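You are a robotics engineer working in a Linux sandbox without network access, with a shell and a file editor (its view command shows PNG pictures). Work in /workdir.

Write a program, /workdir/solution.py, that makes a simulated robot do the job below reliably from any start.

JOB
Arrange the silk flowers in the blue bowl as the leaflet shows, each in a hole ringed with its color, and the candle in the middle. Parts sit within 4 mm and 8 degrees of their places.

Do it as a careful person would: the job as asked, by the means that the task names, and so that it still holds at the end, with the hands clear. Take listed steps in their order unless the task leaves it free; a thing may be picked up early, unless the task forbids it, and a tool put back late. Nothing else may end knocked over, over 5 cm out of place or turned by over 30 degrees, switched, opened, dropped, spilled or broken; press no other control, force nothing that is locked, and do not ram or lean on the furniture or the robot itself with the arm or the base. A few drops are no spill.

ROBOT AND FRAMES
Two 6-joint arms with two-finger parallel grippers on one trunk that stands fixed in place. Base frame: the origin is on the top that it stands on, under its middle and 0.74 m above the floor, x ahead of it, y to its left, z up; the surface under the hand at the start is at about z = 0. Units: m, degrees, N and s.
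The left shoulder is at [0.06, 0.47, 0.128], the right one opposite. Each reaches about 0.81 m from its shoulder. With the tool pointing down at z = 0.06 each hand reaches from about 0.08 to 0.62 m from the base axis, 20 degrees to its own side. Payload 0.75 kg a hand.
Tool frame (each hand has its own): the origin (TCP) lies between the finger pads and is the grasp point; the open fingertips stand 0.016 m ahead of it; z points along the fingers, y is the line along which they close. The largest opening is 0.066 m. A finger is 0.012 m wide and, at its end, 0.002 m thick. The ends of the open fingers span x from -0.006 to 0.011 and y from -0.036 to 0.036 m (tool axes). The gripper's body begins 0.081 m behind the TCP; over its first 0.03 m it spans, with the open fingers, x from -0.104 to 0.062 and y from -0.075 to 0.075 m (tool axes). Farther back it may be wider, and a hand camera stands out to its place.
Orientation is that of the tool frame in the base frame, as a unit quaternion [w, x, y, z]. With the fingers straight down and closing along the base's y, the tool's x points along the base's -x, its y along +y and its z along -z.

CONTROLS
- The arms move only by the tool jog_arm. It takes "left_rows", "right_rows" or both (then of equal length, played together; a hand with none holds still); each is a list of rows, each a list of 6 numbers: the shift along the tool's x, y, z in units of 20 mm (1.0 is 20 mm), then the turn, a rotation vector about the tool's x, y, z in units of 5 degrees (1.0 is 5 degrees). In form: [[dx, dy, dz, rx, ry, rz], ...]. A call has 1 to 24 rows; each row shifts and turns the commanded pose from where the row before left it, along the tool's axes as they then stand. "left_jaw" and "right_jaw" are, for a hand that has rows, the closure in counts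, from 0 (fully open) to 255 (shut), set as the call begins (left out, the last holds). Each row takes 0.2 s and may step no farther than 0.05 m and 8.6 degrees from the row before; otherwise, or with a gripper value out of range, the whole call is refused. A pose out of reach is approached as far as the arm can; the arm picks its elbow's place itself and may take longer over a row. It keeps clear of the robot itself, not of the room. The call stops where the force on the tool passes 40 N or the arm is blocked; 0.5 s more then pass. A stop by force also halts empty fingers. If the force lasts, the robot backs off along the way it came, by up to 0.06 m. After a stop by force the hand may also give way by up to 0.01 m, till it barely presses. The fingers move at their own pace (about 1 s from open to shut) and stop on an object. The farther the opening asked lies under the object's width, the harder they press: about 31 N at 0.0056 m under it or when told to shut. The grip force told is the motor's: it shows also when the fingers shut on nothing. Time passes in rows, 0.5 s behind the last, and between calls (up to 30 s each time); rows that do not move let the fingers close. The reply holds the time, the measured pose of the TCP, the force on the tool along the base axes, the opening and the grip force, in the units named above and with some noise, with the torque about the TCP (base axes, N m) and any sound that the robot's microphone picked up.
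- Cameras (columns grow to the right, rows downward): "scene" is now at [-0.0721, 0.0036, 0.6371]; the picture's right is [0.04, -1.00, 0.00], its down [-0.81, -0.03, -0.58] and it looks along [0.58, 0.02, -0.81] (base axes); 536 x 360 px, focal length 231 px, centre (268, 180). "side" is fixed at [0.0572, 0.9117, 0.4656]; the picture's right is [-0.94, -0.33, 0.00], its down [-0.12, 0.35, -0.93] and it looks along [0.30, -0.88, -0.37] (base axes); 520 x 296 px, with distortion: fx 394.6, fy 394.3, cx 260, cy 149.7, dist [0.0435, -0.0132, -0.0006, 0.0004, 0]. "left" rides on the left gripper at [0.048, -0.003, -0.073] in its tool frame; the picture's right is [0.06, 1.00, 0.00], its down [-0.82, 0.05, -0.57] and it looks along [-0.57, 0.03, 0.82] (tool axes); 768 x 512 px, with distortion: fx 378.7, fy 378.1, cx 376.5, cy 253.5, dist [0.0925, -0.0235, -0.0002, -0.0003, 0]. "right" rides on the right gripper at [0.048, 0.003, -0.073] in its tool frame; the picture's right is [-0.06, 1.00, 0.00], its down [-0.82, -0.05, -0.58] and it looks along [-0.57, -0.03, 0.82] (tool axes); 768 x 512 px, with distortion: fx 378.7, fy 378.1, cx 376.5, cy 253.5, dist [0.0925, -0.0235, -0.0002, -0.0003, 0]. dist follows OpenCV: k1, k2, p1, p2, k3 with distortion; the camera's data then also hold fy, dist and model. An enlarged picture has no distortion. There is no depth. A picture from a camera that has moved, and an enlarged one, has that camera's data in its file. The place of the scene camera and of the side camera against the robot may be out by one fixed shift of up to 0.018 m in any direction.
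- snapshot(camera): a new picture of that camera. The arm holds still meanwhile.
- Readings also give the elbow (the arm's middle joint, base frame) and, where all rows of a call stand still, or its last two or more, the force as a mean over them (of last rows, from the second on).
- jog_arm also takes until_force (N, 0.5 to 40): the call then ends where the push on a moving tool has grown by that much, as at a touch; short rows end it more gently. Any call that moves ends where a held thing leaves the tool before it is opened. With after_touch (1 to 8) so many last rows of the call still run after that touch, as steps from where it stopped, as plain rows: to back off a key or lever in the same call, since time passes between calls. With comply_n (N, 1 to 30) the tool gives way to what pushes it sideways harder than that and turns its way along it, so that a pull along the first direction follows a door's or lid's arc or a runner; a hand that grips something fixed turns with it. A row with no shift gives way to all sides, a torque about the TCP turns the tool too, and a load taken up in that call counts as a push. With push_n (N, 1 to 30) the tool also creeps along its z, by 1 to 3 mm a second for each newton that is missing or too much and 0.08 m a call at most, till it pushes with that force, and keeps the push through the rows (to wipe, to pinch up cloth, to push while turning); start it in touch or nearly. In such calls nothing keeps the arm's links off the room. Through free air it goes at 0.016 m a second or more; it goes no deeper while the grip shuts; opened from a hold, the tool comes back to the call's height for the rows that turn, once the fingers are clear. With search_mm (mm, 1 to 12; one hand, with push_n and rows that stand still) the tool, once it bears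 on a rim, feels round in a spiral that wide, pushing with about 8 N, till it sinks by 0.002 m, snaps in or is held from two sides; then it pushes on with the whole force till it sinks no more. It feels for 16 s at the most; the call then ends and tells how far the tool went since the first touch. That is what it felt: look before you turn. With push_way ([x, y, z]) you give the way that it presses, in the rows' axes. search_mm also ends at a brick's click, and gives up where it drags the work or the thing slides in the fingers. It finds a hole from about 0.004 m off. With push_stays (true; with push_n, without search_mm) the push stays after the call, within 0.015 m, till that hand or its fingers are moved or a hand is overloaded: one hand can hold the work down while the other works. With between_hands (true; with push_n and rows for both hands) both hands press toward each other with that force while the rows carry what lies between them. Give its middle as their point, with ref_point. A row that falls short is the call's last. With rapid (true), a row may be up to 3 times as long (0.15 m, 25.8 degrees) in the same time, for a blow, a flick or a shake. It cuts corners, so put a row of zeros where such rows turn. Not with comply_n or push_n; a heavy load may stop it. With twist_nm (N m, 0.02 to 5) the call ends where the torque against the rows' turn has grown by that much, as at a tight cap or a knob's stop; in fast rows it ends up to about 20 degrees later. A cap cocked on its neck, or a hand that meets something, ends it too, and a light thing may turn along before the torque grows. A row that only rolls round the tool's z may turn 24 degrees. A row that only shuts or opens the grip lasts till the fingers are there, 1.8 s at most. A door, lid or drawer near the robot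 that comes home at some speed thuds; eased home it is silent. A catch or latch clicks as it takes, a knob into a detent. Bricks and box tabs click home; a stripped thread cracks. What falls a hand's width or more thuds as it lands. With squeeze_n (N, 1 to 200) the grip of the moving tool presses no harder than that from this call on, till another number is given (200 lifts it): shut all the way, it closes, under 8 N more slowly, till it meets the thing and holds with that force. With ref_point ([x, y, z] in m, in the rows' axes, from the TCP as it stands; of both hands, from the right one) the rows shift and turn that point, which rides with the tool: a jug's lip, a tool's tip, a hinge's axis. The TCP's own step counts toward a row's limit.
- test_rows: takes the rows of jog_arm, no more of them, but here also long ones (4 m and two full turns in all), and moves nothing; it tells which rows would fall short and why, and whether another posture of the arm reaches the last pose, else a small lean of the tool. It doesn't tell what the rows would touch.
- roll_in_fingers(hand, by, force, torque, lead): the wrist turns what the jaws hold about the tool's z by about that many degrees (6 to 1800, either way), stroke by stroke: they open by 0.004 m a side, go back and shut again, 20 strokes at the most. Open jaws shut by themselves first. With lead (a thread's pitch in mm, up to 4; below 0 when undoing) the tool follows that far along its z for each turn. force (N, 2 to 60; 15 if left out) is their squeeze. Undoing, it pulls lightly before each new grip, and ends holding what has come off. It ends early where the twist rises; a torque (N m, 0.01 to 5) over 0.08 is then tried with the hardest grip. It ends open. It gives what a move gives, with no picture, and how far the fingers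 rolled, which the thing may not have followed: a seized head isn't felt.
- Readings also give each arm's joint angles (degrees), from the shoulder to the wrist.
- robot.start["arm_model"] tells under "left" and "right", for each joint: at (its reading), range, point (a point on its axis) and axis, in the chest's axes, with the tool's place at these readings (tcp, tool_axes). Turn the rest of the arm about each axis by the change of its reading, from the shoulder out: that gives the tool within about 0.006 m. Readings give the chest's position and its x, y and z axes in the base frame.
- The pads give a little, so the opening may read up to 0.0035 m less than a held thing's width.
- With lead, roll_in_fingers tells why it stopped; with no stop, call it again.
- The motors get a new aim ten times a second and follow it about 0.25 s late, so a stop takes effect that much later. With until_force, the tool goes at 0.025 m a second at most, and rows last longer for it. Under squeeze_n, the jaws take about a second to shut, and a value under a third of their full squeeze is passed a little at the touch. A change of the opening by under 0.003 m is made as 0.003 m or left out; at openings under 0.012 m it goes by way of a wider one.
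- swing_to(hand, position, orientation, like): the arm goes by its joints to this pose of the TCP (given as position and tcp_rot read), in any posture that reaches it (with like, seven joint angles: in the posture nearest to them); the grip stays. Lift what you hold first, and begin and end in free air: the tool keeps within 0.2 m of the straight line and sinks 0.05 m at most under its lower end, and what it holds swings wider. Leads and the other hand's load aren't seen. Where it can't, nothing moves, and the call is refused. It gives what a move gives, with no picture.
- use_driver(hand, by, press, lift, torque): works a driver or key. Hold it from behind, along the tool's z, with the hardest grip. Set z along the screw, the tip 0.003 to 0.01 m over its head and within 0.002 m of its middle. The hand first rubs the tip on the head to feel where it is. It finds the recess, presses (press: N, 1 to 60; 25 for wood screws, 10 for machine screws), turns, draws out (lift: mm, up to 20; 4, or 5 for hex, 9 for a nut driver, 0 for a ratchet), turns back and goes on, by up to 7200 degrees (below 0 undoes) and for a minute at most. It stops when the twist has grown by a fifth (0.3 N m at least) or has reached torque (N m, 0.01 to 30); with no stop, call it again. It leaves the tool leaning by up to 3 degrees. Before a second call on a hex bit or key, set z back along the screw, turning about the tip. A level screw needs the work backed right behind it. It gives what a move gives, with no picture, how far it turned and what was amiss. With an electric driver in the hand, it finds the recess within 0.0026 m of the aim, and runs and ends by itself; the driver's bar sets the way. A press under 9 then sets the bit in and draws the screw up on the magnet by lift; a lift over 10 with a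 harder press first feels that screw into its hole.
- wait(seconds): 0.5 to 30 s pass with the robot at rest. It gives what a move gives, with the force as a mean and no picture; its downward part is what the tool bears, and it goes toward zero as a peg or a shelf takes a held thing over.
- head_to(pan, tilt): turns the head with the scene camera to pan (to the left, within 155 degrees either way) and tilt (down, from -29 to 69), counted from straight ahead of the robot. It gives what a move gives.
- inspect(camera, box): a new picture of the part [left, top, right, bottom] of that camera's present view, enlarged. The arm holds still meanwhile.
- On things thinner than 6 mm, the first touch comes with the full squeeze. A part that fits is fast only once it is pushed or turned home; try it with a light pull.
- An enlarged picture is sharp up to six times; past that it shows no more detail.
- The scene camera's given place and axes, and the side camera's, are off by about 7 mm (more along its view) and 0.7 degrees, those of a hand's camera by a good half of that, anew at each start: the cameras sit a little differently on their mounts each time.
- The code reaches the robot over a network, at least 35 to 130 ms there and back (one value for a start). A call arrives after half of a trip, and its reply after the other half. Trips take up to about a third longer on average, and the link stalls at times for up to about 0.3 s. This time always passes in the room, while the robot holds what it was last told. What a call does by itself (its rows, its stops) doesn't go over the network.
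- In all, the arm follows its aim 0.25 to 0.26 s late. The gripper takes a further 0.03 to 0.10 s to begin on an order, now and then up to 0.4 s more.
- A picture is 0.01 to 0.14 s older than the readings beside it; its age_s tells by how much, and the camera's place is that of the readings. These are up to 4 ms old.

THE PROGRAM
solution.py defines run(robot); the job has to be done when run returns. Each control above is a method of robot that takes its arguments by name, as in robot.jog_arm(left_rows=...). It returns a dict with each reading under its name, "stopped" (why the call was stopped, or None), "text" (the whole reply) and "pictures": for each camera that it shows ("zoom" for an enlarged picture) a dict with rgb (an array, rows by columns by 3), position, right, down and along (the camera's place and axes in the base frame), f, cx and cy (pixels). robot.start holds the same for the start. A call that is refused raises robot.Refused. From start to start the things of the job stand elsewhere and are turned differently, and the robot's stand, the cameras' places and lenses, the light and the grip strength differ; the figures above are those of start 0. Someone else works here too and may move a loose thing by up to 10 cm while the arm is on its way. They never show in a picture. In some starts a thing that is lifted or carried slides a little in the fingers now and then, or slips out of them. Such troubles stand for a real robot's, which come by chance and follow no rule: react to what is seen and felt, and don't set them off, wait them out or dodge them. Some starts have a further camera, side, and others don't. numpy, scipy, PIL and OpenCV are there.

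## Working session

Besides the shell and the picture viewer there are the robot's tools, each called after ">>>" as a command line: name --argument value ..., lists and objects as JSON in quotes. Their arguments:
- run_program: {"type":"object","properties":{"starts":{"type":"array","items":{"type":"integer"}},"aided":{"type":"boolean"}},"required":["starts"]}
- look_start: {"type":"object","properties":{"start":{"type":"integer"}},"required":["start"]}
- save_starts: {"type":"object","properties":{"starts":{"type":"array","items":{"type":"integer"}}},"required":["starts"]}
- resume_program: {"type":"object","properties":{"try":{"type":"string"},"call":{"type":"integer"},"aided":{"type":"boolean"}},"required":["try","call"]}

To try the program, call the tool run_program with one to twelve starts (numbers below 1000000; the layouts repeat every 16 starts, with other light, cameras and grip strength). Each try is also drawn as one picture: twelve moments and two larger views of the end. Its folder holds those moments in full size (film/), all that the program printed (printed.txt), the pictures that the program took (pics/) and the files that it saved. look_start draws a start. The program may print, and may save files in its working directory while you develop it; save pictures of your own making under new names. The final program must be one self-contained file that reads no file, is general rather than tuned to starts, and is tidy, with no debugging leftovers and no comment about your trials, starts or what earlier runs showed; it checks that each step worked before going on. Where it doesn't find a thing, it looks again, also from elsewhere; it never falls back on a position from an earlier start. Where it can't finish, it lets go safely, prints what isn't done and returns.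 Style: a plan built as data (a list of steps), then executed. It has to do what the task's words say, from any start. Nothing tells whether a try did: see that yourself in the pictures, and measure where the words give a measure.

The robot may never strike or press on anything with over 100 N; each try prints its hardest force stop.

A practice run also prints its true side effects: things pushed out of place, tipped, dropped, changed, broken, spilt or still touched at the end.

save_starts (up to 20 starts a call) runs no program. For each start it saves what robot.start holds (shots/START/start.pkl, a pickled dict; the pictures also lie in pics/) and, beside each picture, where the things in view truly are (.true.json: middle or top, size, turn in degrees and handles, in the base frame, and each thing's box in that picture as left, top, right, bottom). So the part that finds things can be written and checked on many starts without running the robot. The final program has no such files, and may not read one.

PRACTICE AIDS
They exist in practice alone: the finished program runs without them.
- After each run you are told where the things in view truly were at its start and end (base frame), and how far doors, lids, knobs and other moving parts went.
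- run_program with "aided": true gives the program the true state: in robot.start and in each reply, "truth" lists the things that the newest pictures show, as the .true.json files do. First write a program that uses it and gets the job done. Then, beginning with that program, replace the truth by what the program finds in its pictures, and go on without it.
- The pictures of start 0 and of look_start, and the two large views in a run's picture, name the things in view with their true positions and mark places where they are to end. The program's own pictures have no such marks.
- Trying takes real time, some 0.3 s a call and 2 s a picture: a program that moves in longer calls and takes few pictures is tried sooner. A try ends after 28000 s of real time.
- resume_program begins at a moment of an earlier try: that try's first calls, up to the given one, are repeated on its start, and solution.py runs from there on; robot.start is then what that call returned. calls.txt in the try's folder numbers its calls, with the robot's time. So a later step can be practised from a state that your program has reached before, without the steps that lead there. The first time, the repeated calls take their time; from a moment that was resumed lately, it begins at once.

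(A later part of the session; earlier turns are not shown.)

```bash
cd /workdir/dev; wc -l s*.py; cat s1_base.py
```

```text
  611 s1_base.py
  257 s2_sight.py
  256 s3_find.py
  294 s4_cell.py
  231 s5_plan.py
  332 s6_job.py
   44 s9_dev.py
    8 sheet.py
 2033 total
"""Builds the silk flower centerpiece: frog into the bowl, nine flowers into the frog, then the candle.

The arms and cameras are first calibrated on the frog's coloured rings.  Every flower is then found
in the pictures, taken by its head, measured in the hand and pushed into its hole along the hole's axis.
"""
from contextlib import suppress
from copy import copy
from dataclasses import dataclass, field, replace
from functools import cached_property

import cv2
import numpy as np
from scipy.ndimage import maximum_filter
from scipy.optimize import least_squares, linear_sum_assignment
from scipy.sparse.csgraph import dijkstra
from scipy.spatial.transform import Rotation

cv2.setNumThreads(1)
UP = np.array([0.0, 0.0, 1.0])
FAR = 3.0
TABLE_LOW, TABLE_HIGH = np.array([-0.04, -0.66]), np.array([0.76, 0.68])
RNG = np.random.default_rng(0)


class Setback(Exception):
    """A step went wrong in a way that a new look and a new try may mend."""


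# ---------------------------------------------------------------- the parts

@dataclass(frozen=True)
class Kind:
    """A stick-shaped part. Lengths run along its axis from the end that goes into the frog."""
    name: str
    length: float
    stem_radius: float
    bare: float          # the stem has no leaves up to here
    head: float          # middle of the head, where the part is held
    head_radius: float
    head_half: float     # half of the head's length
    grip_width: float    # opening that is read when the head is held
    lying_slope: float   # rise of the axis, in degrees, when the part lies on the table
    stem_colour: str
    head_colour: str


MUM = Kind("white chrysanthemum", 0.119, 0.00325, 0.045, 0.102, 0.022, 0.015, 0.036, 12, "green", "white")
ROSE = Kind("red rose", 0.120, 0.00325, 0.045, 0.103, 0.020, 0.016, 0.032, 11, "green", "red")
TULIP = Kind("yellow tulip", 0.179, 0.00325, 0.092, 0.158, 0.016, 0.021, 0.023, 5, "green", "yellow")
CANDLE = Kind("candle", 0.190, 0.0095, 0.165, 0.165, 0.008, 0.020, 0.013, 0, "ivory", "ivory")
KINDS = (MUM, ROSE, TULIP, CANDLE)

FROG_RADIUS, FROG_HEIGHT, CUP_RADIUS, CUP_HEIGHT = 0.0555, 0.030, 0.0145, 0.024
RING_INNER, RING_OUTER = 0.0065, 0.0092
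BOWL_RADIUS, BOWL_HEIGHT, BOWL_FLOOR = 0.083, 0.071, 0.047
SEATED_HEIGHT = BOWL_FLOOR + FROG_HEIGHT
HOLDER_LENGTHS, HOLDER_WIDTH, HOLDER_HEIGHT = (0.204, 0.272), 0.064, 0.035
LEAFLET_WIDTH, LEAFLET_HEIGHT, LEAFLET_LEAN = 0.42, 0.29, np.radians(24)


@dataclass(frozen=True)
class Hole:
    """A hole of the frog, in the frame of the frog's top."""
    kind: Kind
    bearing: float
    radius: float
    lean: float
    height: float = 0.0
    depth: float = 0.028

    def frame(self):
        """Frame at the mouth, with z pointing out of the hole."""
        turn = rot_z(np.radians(self.bearing))
        return pose(turn @ rot_y(np.radians(self.lean)), turn @ [self.radius, 0, self.height])


RINGED_HOLES = [Hole(kind, first + 120 * k, radius, lean)
                for kind, first, radius, lean in ((MUM, 0, 0.0445, 24), (ROSE, 60, 0.0445, 24), (TULIP, 30, 0.025, 12))
                for k in range(3)]
HOLES = RINGED_HOLES + [Hole(CANDLE, 0, 0, 0, CUP_HEIGHT, 0.026)]


# ---------------------------------------------------------------- geometry (all of it works on stacks, too)

def rot_about(angle, i, j):
    angle = np.asarray(angle, float)
    out = np.zeros(angle.shape + (3, 3))
    out[..., 3 - i - j, 3 - i - j] = 1
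    out[..., i, i] = out[..., j, j] = np.cos(angle)
    out[..., j, i] = np.sin(angle)
    out[..., i, j] = -out[..., j, i]
    return out


def rot_x(angle):
    return rot_about(angle, 1, 2)


def rot_y(angle):
    return rot_about(angle, 2, 0)


def rot_z(angle):
    return rot_about(angle, 0, 1)


def pose(rotation=np.eye(3), position=(0.0, 0.0, 0.0)):
    rotation, position = np.asarray(rotation, float), np.asarray(position, float)
    out = np.zeros(np.broadcast_shapes(rotation.shape[:-2], position.shape[:-1]) + (4, 4))
    out[..., :3, :3], out[..., :3, 3], out[..., 3, 3] = rotation, position, 1
    return out


def shift(x=0.0, y=0.0, z=0.0):
    return pose(position=np.stack(np.broadcast_arrays(x, y, z), -1))


def nudge(six):
    """Pose made of a shift and a rotation vector."""
    return pose(cv2.Rodrigues(np.array(six[3:], float))[0], six[:3])


def inverse(frame):
    back = np.swapaxes(frame[..., :3, :3], -1, -2)
    return pose(back, -(back @ frame[..., :3, 3:])[..., 0])


def apply(frame, points):
    return np.asarray(points, float) @ np.swapaxes(frame[..., :3, :3], -1, -2) + frame[..., None, :3, 3]


def norm(vectors):
    return np.sqrt(np.sum(np.square(vectors), -1))


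def unit(vectors):
    return np.asarray(vectors, float) / (norm(vectors)[..., None] + 1e-12)


def angle_between(a, b):
    return np.degrees(np.arccos(np.clip(np.sum(unit(a) * unit(b), -1), -1, 1)))


def direction(bearing, rise=0.0):
    bearing, rise = np.broadcast_arrays(bearing, rise)
    return np.stack([np.cos(rise) * np.cos(bearing), np.cos(rise) * np.sin(bearing), np.sin(rise)], -1)


def frame_along(position, z, x_hint=(0.01, 0.003, 1.0)):
    """Frame with the given z axis whose x axis is as near as can be to the hint."""
    z = unit(z)
    x = unit(x_hint - z * np.sum(z * x_hint, -1)[..., None])
    return pose(np.stack([x, np.cross(z, x), np.broadcast_to(z, x.shape)], -1), position)


def grid(*axes):
    """All combinations of the values on the axes, as one flat array for each axis."""
    return [a.ravel() for a in np.meshgrid(*axes, indexing="ij")]


def corners(middle, half):
    return np.asarray(middle) + np.stack(grid(*[(-1, 1)] * 3), -1) * half


def circle(middle, radius):
    return middle + direction(np.arange(8) * np.pi / 4) * radius


# ---------------------------------------------------------------- solids and the model of the table

class Cylinder:
    def __init__(self, a, b, radius):
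        a, b = np.asarray(a, float), np.asarray(b, float)
        self.middle, self.axis, self.half, self.radius = (a + b) / 2, unit(b - a), norm(b - a) / 2, radius
        self.reach = np.hypot(self.half, radius)

    def distance(self, points):
        offset = points - self.middle
        along = offset @ self.axis
        out = np.sqrt(np.maximum(np.einsum("ij,ij->i", offset, offset) - along * along, 0)) - self.radius
        over = np.abs(along) - self.half
        return np.minimum(np.maximum(out, over), 0) + np.hypot(np.maximum(out, 0), np.maximum(over, 0))

    def span(self, eye, rays):
        """Distances along the unit rays at which they go in and come out."""
        start = eye - self.middle
        along, way = start @ self.axis, rays @ self.axis + 1e-9
        a, b = 1 - way * way + 1e-8, np.sum(rays * start, -1) - along * way
        root = np.sqrt(np.maximum(b * b - a * (norm(start) ** 2 - along * along - self.radius ** 2), 0))
        cap = self.half / np.abs(way)
        return np.maximum((-b - root) / a, -along / way - cap), np.minimum((-b + root) / a, -along / way + cap)


class Box:
    def __init__(self, frame, size):
        self.frame, self.half = frame, np.asarray(size) / 2
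        self.middle, self.reach = frame[:3, 3], norm(self.half)

    def distance(self, points):
        out = np.abs((points - self.middle) @ self.frame[:3, :3]) - self.half
        return np.minimum(out.max(-1), 0) + norm(np.maximum(out, 0))

    def span(self, eye, rays):
        """Distances along the unit rays at which they go in and come out."""
        start, way = (eye - self.middle) @ self.frame[:3, :3], rays @ self.frame[:3, :3] + 1e-9
        side = self.half / np.abs(way)
        return (-start / way - side).max(-1), (-start / way + side).min(-1)


def upright(position, low, high, radius):
    return Cylinder([position[0], position[1], low], [position[0], position[1], high], radius)


def gaps(points, solids, limit=0.1):
    """Distance of each point from the nearest solid, up to the limit."""
    flat = points.reshape(-1, 3)
    out, square = np.full(len(flat), limit), np.einsum("ij,ij->i", flat, flat)
    for solid in solids:
        near = np.flatnonzero(square - 2 * flat @ solid.middle < (solid.reach + limit) ** 2 - solid.middle @ solid.middle)
        if len(near):
            out[near] = np.minimum(out[near], solid.distance(flat[near]))
    return out.reshape(points.shape[:-1])


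def ranges(eye, rays, solids):
    """How far each unit ray gets before it meets one of the solids."""
    out = np.full(rays.shape[:-1], FAR)
    for solid in solids:
        near, far = solid.span(eye, rays)
        out = np.where((near < far) & (far > 0), np.minimum(out, near), out)
    return out


@dataclass(eq=False)
class Stick:
    """A flower or the candle: its lower end and the direction from there to its head."""
    kind: Kind
    tip: np.ndarray
    axis: np.ndarray
    score: float = 0.0
    fit: np.ndarray = None    # how well its stem, its lower end and its head fit the pictures (0 to 1)

    @property
    def plausible(self):
        return self.fit[0] > 0.2 and self.fit[2] > 0.2

    def at(self, along):
        return self.tip + np.multiply.outer(along, self.axis)

    @property
    def head(self):
        return self.at(self.kind.head)

    def frame(self):
        return frame_along(self.tip, self.axis)

    def moved(self, frame):
        return replace(self, tip=apply(frame, [self.tip])[0], axis=frame[:3, :3] @ self.axis)

    def solids(self):
        kind = self.kind
        neck = self.at(kind.head - kind.head_half)
        return [Cylinder(self.tip, neck, kind.stem_radius), Cylinder(neck, self.at(kind.length), kind.head_radius)]

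    def balls(self):
        """Rows of x, y, z and radius."""
        kind = self.kind
        along = np.linspace(kind.stem_radius, kind.head - kind.head_half, 9)
        return np.vstack([np.c_[self.at(along), np.full(9, kind.stem_radius)], np.r_[self.head, kind.head_radius]])


def frog_solids(frog):
    top, axis = frog[:3, 3], frog[:3, 2]
    return [Cylinder(top - axis * FROG_HEIGHT, top, FROG_RADIUS), Cylinder(top, top + axis * CUP_HEIGHT, CUP_RADIUS)]


def seated(hole, frog):
    """The part of that hole as it stands when it is home."""
    mouth = frog @ hole.frame()
    return Stick(hole.kind, mouth[:3, 3] - mouth[:3, 2] * hole.depth, mouth[:3, 2])


@dataclass
class Table:
    """What is known of the things on the table."""
    bowl: np.ndarray = None      # x and y of its middle
    frog: np.ndarray = None      # frame of its top
    leaflet: np.ndarray = None   # frame at the middle of its lower edge, x pointing behind it
    holders: list = field(default_factory=list)
    loose: list = field(default_factory=list)
    filled: list = field(default_factory=list)

    def bowl_solids(self):
        if self.bowl is None:
            return []
        return [upright(self.bowl, 0.045, BOWL_HEIGHT, BOWL_RADIUS), upright(self.bowl, 0, 0.045, 0.062)]

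    def leaflet_solids(self):
        if self.leaflet is None:
            return []
        panel = self.leaflet @ pose(rot_y(LEAFLET_LEAN)) @ shift(0.02, 0, LEAFLET_HEIGHT / 2)
        return [Box(panel, (0.04, LEAFLET_WIDTH, LEAFLET_HEIGHT)),
                Box(self.leaflet @ shift(0.14, 0, 0.07), (0.14, LEAFLET_WIDTH, 0.14))]

    @property
    def frog_seated(self):
        return (self.frog is not None and abs(self.frog[2, 3] - SEATED_HEIGHT) < 0.01
                and angle_between(self.frog[:3, 2], UP) < 3.5 and norm(self.frog[:2, 3] - self.bowl) < 0.01)

    def placed(self):
        return [seated(hole, self.frog) for hole in self.filled]

    def empty(self, kind):
        return [hole for hole in HOLES if hole.kind is kind and hole not in self.filled]

    def fixed_solids(self):
        return self.holders + self.leaflet_solids() + self.bowl_solids() + ([] if self.frog is None else frog_solids(self.frog))

    def loose_solids(self, without=None):
        return [solid for stick in self.loose if stick is not without for solid in stick.solids()]

    def built_solids(self):
        return self.fixed_solids() + [solid for stick in self.placed() for solid in stick.solids()]

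    def solids(self):
        return self.built_solids() + self.loose_solids()


# ---------------------------------------------------------------- the arms

UPPER_ARM, UPPER_BEND, FOREARM, HAND = np.hypot(0.3, 0.06), np.arctan2(0.06, 0.3), 0.3, 0.1997
JOINT_LOW = np.radians([-60, -60, 28, -168, 14, -168])     # inside the real ranges and off the singular postures
JOINT_HIGH = np.radians([150, 66, 170, 168, 120, 168])
JOINT_COST = np.array([1.0, 1.0, 0.8, 0.4, 0.4, 0.3])
PARKED = np.radians([0, -35, 85, 0, 100, 0])
FULL_OPENING = 0.066
STILL = [0.0] * 6
FAST, BRISK, CAREFUL, SLOW, CREEP = 0.045, 0.015, 0.01, 0.006, 0.003    # the tool's way in one row
SLACK = np.radians([0.28, 0.62, 0.1, 0.1, 0.1, 0.2])     # friction makes a joint trail its command by at least this
RUN_UP = np.radians([1.2, 1.8, 1.6, 2.0, 1.6, 1.8])
PAD = np.array([0.002, 0.0, 0.003])    # where a held thing's axis should pass, in the tool frame

# Balls that cover a finger (x, y beyond the pad, z, radius) and the rest of the hand (x, y, z, radius).
FINGER_BALLS = np.array([(x, y, z, r) for xs, y, z, r in (
    ((0.000, 0.006), 0.001, 0.014, 0.002), ((-0.002, 0.006), 0.003, 0.007, 0.003),
    ((-0.004, 0.007), 0.0045, 0.0, 0.004), ((-0.007, 0.007), 0.0075, -0.01, 0.006),
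    ((-0.009, 0.009), 0.011, -0.022, 0.008), ((-0.012, 0.010), 0.015, -0.036, 0.011),
    ((-0.017, 0.017), 0.016, -0.051, 0.013), ((-0.009, 0.009), 0.016, -0.068, 0.013)) for x in xs])
BRACKET_BALLS = np.array([(-0.088, -0.008, -0.116, 0.023), (-0.088, 0.008, -0.116, 0.023), (-0.055, 0, -0.125, 0.024)])
BODY_BALLS = np.array([(x, y, -0.089, 0.018) for x in (-0.014, 0.01) for y in np.linspace(-0.065, 0.065, 6)]
                      + [(0.05, 0, -0.081, 0.015), (-0.01, 0, -0.12, 0.034), (-0.01, 0, -0.16, 0.038)])
ROBOT_SOLIDS = [Cylinder([0.02, 0, 0], [-0.06, 0, 0.3], 0.032), upright((0.02, 0), 0, 0.025, 0.052)] + [
    solid for y in (-0.47, 0.47) for solid in (upright((0.06, y), 0, 0.02, 0.11), upright((0.06, y), 0, 0.15, 0.075),
                                               Box(shift(-0.07, y, 0.04), (0.14, 0.12, 0.08)))]
HEAD_SOLID = Cylinder([-0.06, 0, 0.3], [-0.13, 0, 0.7], 0.07)
ROOM_LOW, ROOM_HIGH = np.array([-0.2, -0.76]), np.array([0.8, 0.78])


def hand_balls(opening, load=None):
    finger = FINGER_BALLS + [0, opening / 2, 0, 0]
    return np.vstack([BRACKET_BALLS, BODY_BALLS, finger, finger * [1, -1, 1, 1]] + ([] if load is None else [load]))


def finger_solids(tool, opening):
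    return [Box(tool @ shift(0.001, side * (opening + thick) / 2, (back + front) / 2), (wide, thick + 0.004, front - back))
            for side in (-1, 1) for back, front, wide, thick in
            ((0.003, 0.019, 0.024, 0.007), (-0.012, 0.003, 0.032, 0.014), (-0.07, -0.012, 0.05, 0.026))]


class Kinematics:
    def __init__(self, name):
        self.name = name
        self.sign = -1.0 if name == "left" else 1.0
        self.shoulder = np.array([0.06, -0.47 * self.sign, 0.128])

    def chain(self, q):
        """Tool pose, elbow and wrist."""
        waist = rot_z(self.sign * q[..., 0])
        elbow = self.shoulder + (waist @ rot_y(q[..., 1] + UPPER_BEND))[..., 2] * UPPER_ARM
        forearm = waist @ rot_y(q[..., 1] + q[..., 2])
        wrist = elbow + forearm[..., 2] * FOREARM
        tool = forearm @ rot_z(self.sign * q[..., 3]) @ rot_y(q[..., 4]) @ rot_z(self.sign * q[..., 5])
        return pose(tool, wrist + tool[..., 2] * HAND), elbow, wrist

    def forward(self, q):
        return self.chain(q)[0]

    def backward(self, tool):
        """Joint angles with the elbow up and the wrist bent down. Out of reach, the elbow comes out straight."""
        wrist = tool[..., :3, 3] - tool[..., :3, 2] * HAND - self.shoulder
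        waist = np.arctan2(wrist[..., 1], wrist[..., 0])
        bend = np.arccos(np.clip((norm(wrist) ** 2 - UPPER_ARM ** 2 - FOREARM ** 2) / (2 * UPPER_ARM * FOREARM), -1, 1))
        upper = (np.arctan2(norm(wrist[..., :2]), wrist[..., 2])
                 - np.arctan2(FOREARM * np.sin(bend), UPPER_ARM + FOREARM * np.cos(bend)))
        rest = np.swapaxes(rot_z(waist) @ rot_y(upper + bend), -1, -2) @ tool[..., :3, :3]
        return np.stack([self.sign * waist, upper - UPPER_BEND, bend + UPPER_BEND,
                         self.sign * np.arctan2(rest[..., 1, 2], rest[..., 0, 2]),
                         np.arccos(np.clip(rest[..., 2, 2], -1, 1)),
                         self.sign * np.arctan2(rest[..., 2, 1], -rest[..., 2, 0])], -1)

    def balls(self, q, hand):
        """Middles and radii of the balls that cover the hand and the arm."""
        tool, elbow, wrist = self.chain(q)
        links = [elbow + (wrist - elbow) * t for t in np.linspace(0, 1, 7)] + [(elbow * 3 + self.shoulder) / 4]
        return (np.concatenate([apply(tool, hand[:, :3]), np.stack(links, -2)], -2),
                np.r_[hand[:, 3], 0.055, np.full(6, 0.038), 0.05])

    def solids(self, q, opening):
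        tool, elbow, wrist = self.chain(q)
        return [Cylinder(self.shoulder, elbow, 0.06), Cylinder(elbow, wrist, 0.05), *finger_solids(tool, opening),
                Box(tool @ shift(-0.002, 0, -0.09), (0.05, 0.17, 0.05)), Box(tool @ shift(-0.02, 0, -0.15), (0.18, 0.08, 0.18))]

    def clearance(self, q, hand, solids, tip_weight=1):
        """Least gap between the arm in these postures and the solids, the room and the arm itself.

        The gap between the fingertips and the table counts tip_weight times.
        """
        middles, radii = self.balls(q, hand)
        gap = np.minimum(gaps(middles, solids), np.minimum(ROOM_HIGH - middles[..., :2], middles[..., :2] - ROOM_LOW).min(-1))
        gap = np.minimum(gap - radii, (middles[..., 2] - radii) * np.where(radii < 0.007, tip_weight, 1))
        wrist, elbow = middles[..., -2:-1, :], middles[..., -8:-7, :]
        bracket = middles[..., :len(BRACKET_BALLS), :]
        forearm = segment_distance(bracket, elbow, wrist) - BRACKET_BALLS[:, 3] - 0.01
        upper_arm = segment_distance(middles[..., :len(hand), :], self.shoulder, elbow) - hand[:, 3] - 0.045
        return np.minimum(gap.min(-1), np.minimum(forearm.min(-1), upper_arm.min(-1)))


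def segment_distance(points, a, b):
    along = np.clip(np.sum((points - a) * (b - a), -1) / np.sum((b - a) ** 2, -1), 0, 1)
    return norm(points - a - along[..., None] * (b - a))


def joint_room(q):
    """How far, in degrees, a posture is from its nearest joint limit."""
    return np.degrees(np.minimum(q - JOINT_LOW, JOINT_HIGH - q).min(-1))


def stroke_room(q):
    """The same for strokes (postures along the last but one axis); none if a joint would wrap round on the way."""
    return np.where(np.abs(np.diff(q, axis=-2)).max((-1, -2)) < 0.8, joint_room(q).min(-1), -1.0)


def effort(a, b):
    return norm((a - b) * JOINT_COST)


def find_path(arm, start, goal, hand, solids, margin):
    """Postures from start to goal between which straight joint moves keep the margin, or None."""
    ends = np.array([start, goal])
    room = np.minimum(arm.clearance(ends, hand, solids) - 0.002, margin)

    def free(a, b):
        q = np.linspace(a, b, int(effort(a, b) / 0.025) + 2)
        needed = np.minimum(margin, np.minimum(room[0] + 0.04 * effort(q, start), room[1] + 0.04 * effort(q, goal)))
        return np.all(arm.clearance(q, hand, solids) >= needed)

    if free(start, goal):
        return [goal]
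    tools = arm.forward(ends)
    ways_out = [step for d in (0.05, 0.1, 0.17) for step in (shift(z=d) @ tools, tools @ shift(z=-d))]
    for count in (25, 60):
        aside = [shift(*RNG.normal((0, 0, 0.07), 0.05)) @ tools for _ in range(count // 3)]
        between = start + (goal - start) * RNG.uniform(0, 1, (count, 1))
        between += RNG.normal([0, -0.3, -0.1, 0, 0, 0], [0.2, 0.25, 0.3, 0.3, 0.3, 0.3], (count, 6))
        nodes = np.vstack([*arm.backward(np.array(ways_out + aside)), ends - [0, 0.4, 0, 0, 0, 0], between, PARKED])
        nodes = np.clip(nodes, JOINT_LOW, JOINT_HIGH)
        nodes = np.vstack([ends, nodes[arm.clearance(nodes, hand, solids) > margin]])
        cost = effort(nodes[:, None], nodes) + 0.15
        checked = set()
        for _ in range(8 * count):
            before = dijkstra(cost, indices=1, return_predecessors=True)[1]
            if before[0] < 0:
                break
            path = [0]
            while path[-1] != 1:
                path.append(before[path[-1]])
            for edge in zip(path, path[1:]):
                if edge not in checked and not free(*nodes[list(edge)]):
                    cost[edge] = cost[edge[::-1]] = 0
                    break
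                checked.add(edge)
            else:
                return list(nodes[path[1:]])
    return None


class Arm(Kinematics):
    """Drives one arm. Postures are true ones: what the motors read plus the calibrated offsets."""

    def __init__(self, robot, name):
        super().__init__(name)
        self.robot = robot
        self.offset = np.zeros(6)    # true minus read joint angles
        self.heading = np.zeros(6)   # which way each joint went last
        self.lag = np.zeros(6)       # how far the joints trail beyond their slack, from sag and friction
        self.jaw = None
        self.load = None             # balls that cover what the hand holds
        self.take(robot.start)
        self.command = self.read_pose

    def take(self, reply):
        w, x, y, z = reply[self.name + "_tcp_rot"]
        self.read_pose = pose(Rotation.from_quat([x, y, z, w]).as_matrix(), reply[self.name + "_position"])
        self.read_q = np.radians(np.delete(reply[self.name + "_joint angles"], 2))
        self.opening = reply[self.name + "_gripper_width"]
        self.force = np.array(reply[self.name + "_force"])

    @property
    def q(self):
        return self.backward(self.read_pose) + self.offset

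    @property
    def tool(self):
        return self.forward(self.q)

    def hand(self):
        return hand_balls(self.opening, self.load)

    def row_to(self, target):
        step = inverse(self.command) @ target
        self.command = target
        return np.r_[step[:3, 3] / 0.02, Rotation.from_matrix(step[:3, :3]).as_rotvec(degrees=True) / 5].tolist()

    def send(self, rows, **options):
        """Plays the rows; tells why they were stopped, if they were."""
        for first in range(0, len(rows), 24):
            reply = self.robot.jog_arm(**{self.name + "_rows": rows[first:first + 24]}, **options)
            self.take(reply)
            if reply["stopped"]:
                self.command, self.heading, self.lag, self.jaw = self.read_pose, np.zeros(6), np.zeros(6), None
                return reply["stopped"]
        return None

    def rows_through(self, postures, step, rests=0):
        """Rows for straight joint moves through the postures, in which the tool goes at most one step.

        Where a joint turns back, a row of its own first takes up the slack.
        """
        rows, last = [], self.backward(self.command)
        for q in postures:
            q = q - self.offset + self.lag
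            way = q + SLACK * self.heading - last
            heading = np.where(np.abs(way) > SLACK, np.sign(way), self.heading)
            if np.any(heading[:2] != self.heading[:2]) and step < FAST:
                last = last + SLACK * (heading - self.heading)
                rows.append(self.row_to(self.forward(last)))
            self.heading, q = heading, q + SLACK * heading
            tools = self.forward(np.linspace(last, q, 13))
            moves = inverse(tools[:-1]) @ tools[1:]
            turn = np.degrees(Rotation.from_matrix(moves[:, :3, :3]).magnitude().max())
            count = int(12 * max(norm(moves[:, :3, 3]).max() / step, turn / min(8.0, step * 300))) + 1
            rows += [self.row_to(tool) for tool in self.forward(np.linspace(last, q, count + 1)[1:])] + [STILL] * rests
            last = q
        return rows

    def play(self, rows):
        stopped = self.send(rows + [STILL])
        if stopped:
            raise Setback(f"the {self.name} arm was stopped on its way ({stopped})")

    def move(self, postures, step, rests=0):
        self.play(self.rows_through(postures, step, rests))

    def learn(self, wanted, gain=1.0):
        """Adds what the arm fell short of the wanted posture to all further commands."""
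        self.lag = np.clip(self.lag + gain * (wanted - self.q), -0.09, 0.09)

    def approach(self, start, goal, solids):
        """Goes from start to goal in ever shorter moves, each of which makes up for what the last fell short.

        Where there is room, every joint takes a run-up longer than its friction's dead band, so that none has to turn back.
        """
        longest = goal - np.sign(goal - start) * np.maximum(np.abs(goal - start), RUN_UP)
        run_ups = np.linspace(longest, start, 5)
        room = self.clearance(run_ups, self.hand(), solids)
        run_up = run_ups[np.argmax(room >= min(room[-1], 0.006))]
        for gains in ((1.0, 0.7, 0.5), (0.6, 0.5, 0.4), (0.6, 0.5, 0.4)):
            rows = self.rows_through([run_up], BRISK, rests=1)
            for left, gain in zip((0.3, 0.14, 0.0), gains):
                wanted = goal + left * (run_up - goal)
                self.play(rows + self.rows_through([wanted], SLOW))
                self.learn(wanted, gain)
                rows = []
                log('   approach', ((self.tool - self.forward(wanted))[:3, 3] * 1000).round(1), np.degrees(self.q - wanted).round(2), 'lag', np.degrees(self.lag).round(2), 'way', np.degrees(goal - run_up).round(1))  #DEV
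            if norm((self.tool - self.forward(goal))[:3, 3]) < 0.0035:
                return
        raise Setback(f"the {self.name} hand does not get to where it should")

    def advance(self, tool, way, distances, give):
        """Shifts the tool from that pose along the way, by each distance in turn, and steers against drift.

        It has met something where it trails by more than the give and hardly gets on.
        Tells how far it got, and whether it met something.
        """
        def reached():
            return (self.tool - tool)[:3, 3] @ way

        for distance in distances:
            before, wanted = reached(), self.backward(shift(*way * distance) @ tool)
            self.move([wanted], CREEP)
            log('   advance', round(distance * 1000), ((self.tool - tool)[:3, 3] - way * distance) @ frame_along(way, way)[:3, :3] * 1000, self.force)  #DEV
            if distance - reached() > max(give, reached() - before):
                return reached(), True
            self.learn(wanted, 0.5)
        return reached(), False

    def grip(self, opening):
        jaw = int(np.clip(round(255 * (1 - opening / FULL_OPENING)), 0, 255))
        if jaw != self.jaw:
            self.jaw = jaw
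            self.send([STILL] * 6, **{self.name + "_jaw": jaw})
```

```bash
cd /workdir/dev; cat s6_job.py
```

```text
# ---------------------------------------------------------------- the steps of the job

TRIES = 6
CUP_WIDTH = 0.0274    # opening that is read when the frog is held by its cup
FROG_BALLS = np.vstack([np.c_[circle(-0.015 * UP, 0.04), np.full(8, 0.02)], (0, 0, -0.012, 0.02)])
FROG_DESCENT = np.array([0.027, 0.02, 0.012, 0.004, -0.002, -0.007, -0.012, -0.017])    # heights over its seat
ENTRY = np.array([-0.004, 0.0, 0.004, 0.008, 0.012, 0.017])                             # depths under a hole's mouth
HOMING = np.array([-0.006, -0.002, 0.001, 0.004, 0.007, 0.01, 0.013])                  # depths past its bottom
AIMS = 0.003 * np.vstack([np.zeros((2, 3)), direction(np.radians([0, 180, 90, 270]))])    # round a hole that is missed


class Job(Planner):
    def __init__(self, robot):
        super().__init__(robot)
        self.put_back = None    # sets down what is held
        self.way_back = None    # the arm that is in a tight place, and the postures that take it out
        self.whim = 0.0         # after a setback, choices are shaken up by this much

    def carry_out(self, step):
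        """Tries the step, looking anew after each setback. Tells whether it was done."""
        for attempt in range(TRIES):
            self.whim = 0.15 * attempt
            try:
                log('STEP', step.name, attempt)  #DEV
                if attempt:
                    self.look_again()
                step.action(self, *step.arguments)
                return True
            except (Setback, self.robot.Refused, ValueError, IndexError) as trouble:
                log_trouble(trouble)  #DEV
                print(f"{step.name}: {trouble}")
        return False

    # ------------------------------------------------------------ moves that all parts share

    def leave(self):
        if self.way_back:
            (arm, postures), self.way_back = self.way_back, None
            arm.send(arm.rows_through(postures, CAREFUL))

    def reach_over(self, arm, tool, opening):
        """Brings the open hand before the pose in which it will close."""
        arm.grip(opening)
        self.travel(arm, arm.backward(tool @ shift(z=-BACK_OFF[-1] - 0.01)))

    def close_on(self, arm, tool, width, name):
        postures = arm.backward(backed(tool, [0.05, 0.028, 0.0]))
        self.way_back = arm, postures[:1]
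        arm.approach(*postures[:2], self.obstacles(arm))
        arm.move(postures[2:], SLOW)
        log('  at grasp', ((inverse(tool) @ arm.tool)[:3, 3] * 1000).round(1), arm.force)  #DEV
        opening = arm.opening
        arm.grip(0)
        log('  grip', arm.opening, width)  #DEV
        if abs(arm.opening - width) > 0.002 + 0.3 * width:
            arm.grip(opening)
            raise Setback(f"the fingers did not close on the {name}")
        self.way_back = None

    def let_go(self, arm, opening):
        arm.grip(opening)
        arm.load = self.put_back = None
        self.way_back = arm, arm.backward(backed(arm.tool, BACK_OFF[1:]))
        self.leave()

    def lower_and_let_go(self, arm, tool, radius):
        postures = arm.backward(shifted(tool, np.outer([0.07, 0.05, 0.022, 0.0], UP)))
        self.travel(arm, postures[0])
        arm.approach(*postures[1:3], self.obstacles(arm))
        arm.move(postures[3:], SLOW)
        self.let_go(arm, min(FULL_OPENING, 2 * radius + 0.016))

    def clear_hands(self):
        """Sets down what is still held, and parks the open hands."""
        self.leave()
        for arm in self.arms:
            if arm.load is not None:
                arm.send([STILL] * 5)
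                if arm.opening > 0.003:
                    self.put_back()
                arm.load = None
        for arm in self.arms:
            self.park(arm)
            arm.grip(FULL_OPENING)

    def look_again(self):
        self.clear_hands()
        self.look_over()
        self.survey(4 if self.table.frog_seated else 0, (40, 90))

    # ------------------------------------------------------------ getting ready

    def get_ready(self):
        for arm in self.arms:
            arm.grip(FULL_OPENING)
            arm.move([PARKED], FAST)
        self.look_over()
        self.survey(0)

    def calibrate_first(self):
        self.calibrate_on_frog(6)
        self.look_over()
        self.survey(0)

    def calibrate_again(self):
        self.seat_frog()
        self.calibrate_on_frog(5)
        self.look_over()
        self.survey(4)

    # ------------------------------------------------------------ the frog

    def frog_by_hand(self, arm, guess, reach):
        """The frog as the arm's own camera finds it from where it is."""
        frog, agreeing = fit_frog([sight_rings(self.hand_view(arm), guess, reach, 14)], guess, LOOSE_SPREAD / (1, 1, 7, 5, 5, 1))
        log('  frog by hand', agreeing, ((frog - guess)[:3, 3] * 1000).round(1), angle_between(frog[:3, 2], UP).round(1))  #DEV
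        if agreeing < 3:
            raise Setback("the frog is not where it should be")
        return frog

    def find_seat(self, arm):
        """Where the middle of the frog's top belongs."""
        table = self.table
        if norm(table.frog[:2, 3] - table.bowl) < BOWL_RADIUS:
            return np.r_[table.bowl, SEATED_HEIGHT]
        views = self.two_views(arm, circle(np.r_[table.bowl, BOWL_HEIGHT], 0.06), (0.2, 0.28), (60, 90))
        recess, clarity = fit_recess(views, table.bowl)
        log('  recess', recess, clarity)  #DEV
        if clarity < 0.6:
            raise Setback("the bowl's recess is not to be seen")
        table.bowl = recess[:2]
        return recess + UP * (SEATED_HEIGHT - BOWL_HEIGHT)

    def take_frog(self, arm, grasp):
        """Lifts the frog by its cup, and gives its frame in the tool's."""
        table = self.table
        self.reach_over(arm, table.frog @ grasp, 0.05)
        frog = self.frog_by_hand(arm, table.frog, 0.015)
        self.close_on(arm, frog @ grasp, CUP_WIDTH, "frog")
        held = inverse(arm.tool) @ frog
        table.frog, arm.load = None, np.c_[apply(held, FROG_BALLS[:, :3]), FROG_BALLS[:, 3]]
        self.put_back = lambda: self.lower_and_let_go(arm, self.plan_frog_aside(arm, held), CUP_RADIUS)
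        arm.move(arm.backward(shifted(arm.tool, [0.04 * UP, 0.09 * UP])), CAREFUL)
        return held

    def check_bowl(self, arm, held):
        """Makes sure that the bowl is still under the held frog."""
        bowl = shift(*self.table.bowl)
        view = self.head_view(corners(bowl[:3, 3] + 0.05 * UP, (0.1, 0.1, 0.03)), frog_solids(arm.tool @ held))
        found, most = COLLAR_OUTLINE.evidence([view], bowl, 0.011)
        log('  bowl under frog', found, most)  #DEV
        if found < 0.3 * most:
            self.park(arm)
            self.overview = self.head.snapshot(self.robot_blockers(self.head))
            self.find_empty_bowl()
            raise Setback("the bowl has been moved")

    def seat_frog(self):
        table = self.table
        if table.frog_seated:
            return
        arm, grasp, turn = self.plan_frog()
        seat = pose(rot_z(turn), self.find_seat(arm))
        held = self.take_frog(arm, grasp)

        def postures(*heights):
            return arm.backward(shifted(seat @ inverse(held), np.outer(heights, UP)))

        self.travel(arm, postures(0.085)[0])
        self.check_bowl(arm, held)
        self.way_back = arm, postures(0.085)
        for _ in range(4):
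            before, held = held, inverse(arm.tool) @ self.frog_by_hand(arm, arm.tool @ held, 0.01)
            if arm.tool[2, 3] < (seat @ inverse(held))[2, 3] + 0.05 and norm((held - before)[:2, 3]) < 0.001:
                break
            arm.approach(*postures(0.07, 0.035), self.obstacles(arm))
        reached, met = arm.advance(seat @ inverse(held), -UP, -FROG_DESCENT, give=0.006)
        log('  frog down', ((arm.tool @ held - seat)[:3, 3] * 1000).round(1), met, arm.force)  #DEV
        if reached < -0.012 or not met:
            raise Setback("the frog does not come to rest in the bowl")
        table.frog = seat
        self.let_go(arm, 0.05)
        table.frog = self.frog_by_hand(arm, seat, 0.008)
        if not table.frog_seated:
            raise Setback("the frog does not sit flat in the bowl")

    # ------------------------------------------------------------ the flowers and the candle

    def next_errand(self, kind):
        """Chooses a part, looks at it from near by and plans for it as it is then found."""
        sticks = [stick for stick in self.table.loose if stick.kind is kind]
        if not sticks:
            raise Setback(f"no loose {kind.name} is in sight")
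        errand = self.plan_errand(sticks, self.whim)
        for _ in range(3):
            arm = errand.arm
            arm.grip(FULL_OPENING)
            errand = self.plan_errand([self.look_closely(arm, errand.stick)], self.whim, errand)
            if errand.arm is arm:
                break
        return errand

    def carry(self, arm, held, radius):
        arm.load = held.balls()
        self.put_back = lambda: self.lay_down(arm, held, radius)

    def take(self, errand):
        arm, hold, stick, table = errand.arm, errand.hold, errand.stick, self.table
        log('  errand', arm.name, 'lean', hold.lean, 'at', hold.at, 'hole', errand.hole and errand.hole.bearing, stick.head)  #DEV
        others = table.built_solids() + table.loose_solids(without=stick)
        self.reach_over(arm, errand.tool, best_opening(errand.tool, hold.radius, others))
        if self.missing(stick, *self.quick_looks(arm, stick)):
            raise Setback(f"the {stick.kind.name} has been moved")
        self.close_on(arm, errand.tool, hold.width, stick.kind.name)
        table.loose.remove(stick)
        self.carry(arm, hold.held(), hold.radius)
        arm.move(arm.backward(shifted(errand.tool, way_out(stick, others))), CAREFUL)
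        if arm.opening < 0.5 * hold.width:
            raise Setback(f"the {stick.kind.name} did not stay in the fingers")

    def lay_down(self, arm, held, radius):
        tool = self.plan_lay_down(arm, held, radius)
        self.lower_and_let_go(arm, tool, radius)
        self.table.loose.append(held.moved(tool))

    def push_in(self, arm, held, hole, tool, aim):
        """Tries the part in the hole, aiming that far aside. Tells whether it went home; if not, it is taken out again."""
        mouth = self.table.frog @ hole.frame()
        axis, tool = mouth[:3, 2], shift(*mouth[:3, :3] @ aim) @ tool
        over, near, level = arm.backward(shifted(tool, np.outer([OVER_MOUTH, 0.009, 0.0], axis)))
        self.travel(arm, over)
        self.way_back = arm, [over]
        arm.approach(over, near, self.obstacles(arm))
        log_hover(self, arm, held, hole)  #DEV
        self.way_back = arm, [level, over]
        depth, met = arm.advance(tool, -axis, ENTRY, give=0.007)
        if not met:
            depth, met = arm.advance(tool, -axis, hole.depth + HOMING, give=0.004)
        log('  pushed', round(depth * 1000, 1), met, arm.force, arm.opening)  #DEV
        if met and depth > hole.depth - 0.008:
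            return True
        self.leave()
        return False

    def insert(self, errand):
        arm, hold, table, held = errand.arm, errand.hold, self.table, errand.hold.held()
        put = self.plan_put(arm, held, hold.radius, errand.hole)
        for aim in AIMS:
            held = self.measure_held(arm, hold, held, arm.backward(put.tool))
            self.carry(arm, held, hold.radius)
            if not self.track_frog():
                log('  LOST FROG')  #DEV
                self.look_over()
                continue
            hole, put = max(((hole, self.plan_put(arm, held, hold.radius, hole)) for hole in table.empty(held.kind)),
                            key=lambda pair: pair[1].score + 2 * (pair[0] is errand.hole))
            if np.isinf(put.score):
                raise Setback(f"the {held.kind.name} can't go into a hole as it is held")
            if self.push_in(arm, held, hole, put.tool, aim):
                opening = best_opening(arm.tool, hold.radius, table.solids())
                table.filled.append(hole)
                self.let_go(arm, opening)
                return hole
        raise Setback(f"the {held.kind.name} does not go into its hole")

    def check_seated(self, arm, hole):
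        stick = seated(hole, self.table.frog)
        if self.missing(stick, *self.quick_looks(arm, stick), lambda: self.two_views(arm, circle(stick.head, 0.02), (0.2, 0.3), (20, 60))):
            if self.track_frog():
                self.table.filled.remove(hole)
            raise Setback(f"the {hole.kind.name} does not stand in its hole")

    def set_parts(self, kind, count):
        """Sets parts of that kind until so many stand in the frog."""
        moves = 0
        while sum(hole.kind is kind for hole in self.table.filled) < count:
            errand = self.next_errand(kind)
            self.take(errand)
            if errand.hole:
                hole = self.insert(errand)
                log_seated(self, errand.arm, hole)  #DEV
                self.check_seated(errand.arm, hole)
                continue
            self.put_back()
            moves += 1
            if moves > 3:
                raise Setback(f"the {kind.name} can't be brought to where it can go into a hole")

    def finish(self):
        """Checks all parts, sets again any that has come out, and takes the hands away."""
        for kind in KINDS:
            self.set_parts(kind, sum(hole.kind is kind for hole in HOLES))
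        self.clear_hands()
        if not self.track_frog():
            raise Setback("the bowl has been moved")
        view = self.head_view(corners(self.table.frog[:3, 3] + 0.08 * UP, 0.1))
        for hole in HOLES:
            if head_shows(view, seated(hole, self.table.frog)) is False:
                self.check_seated(min(self.arms, key=lambda arm: norm(arm.shoulder - self.table.frog[:3, 3])), hole)
        self.clear_hands()


@dataclass(frozen=True)
class Step:
    name: str
    action: callable
    arguments: tuple = ()


PLAN = [
    Step("look over the table", Job.get_ready),
    Step("calibrate on the frog", Job.calibrate_first),
    Step("put the frog into the bowl", Job.seat_frog),
    Step("calibrate on the frog in the bowl and find the flowers", Job.calibrate_again),
    *[Step(f"set {kind.name} {number}", Job.set_parts, (kind, number)) for kind in (MUM, ROSE, TULIP) for number in (1, 2, 3)],
    Step("set the candle", Job.set_parts, (CANDLE, 1)),
    Step("check the centerpiece and take the hands away", Job.finish),
]


def run(robot):
    job = Job(robot)
    watch(job)  #DEV
    for number, step in enumerate(PLAN):
        if not job.carry_out(step):
            with suppress(Setback, robot.Refused):
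                job.clear_hands()
            print("Not done:", "; ".join(step.name for step in PLAN[number:]))
            return
    print("The centerpiece is done.")
```

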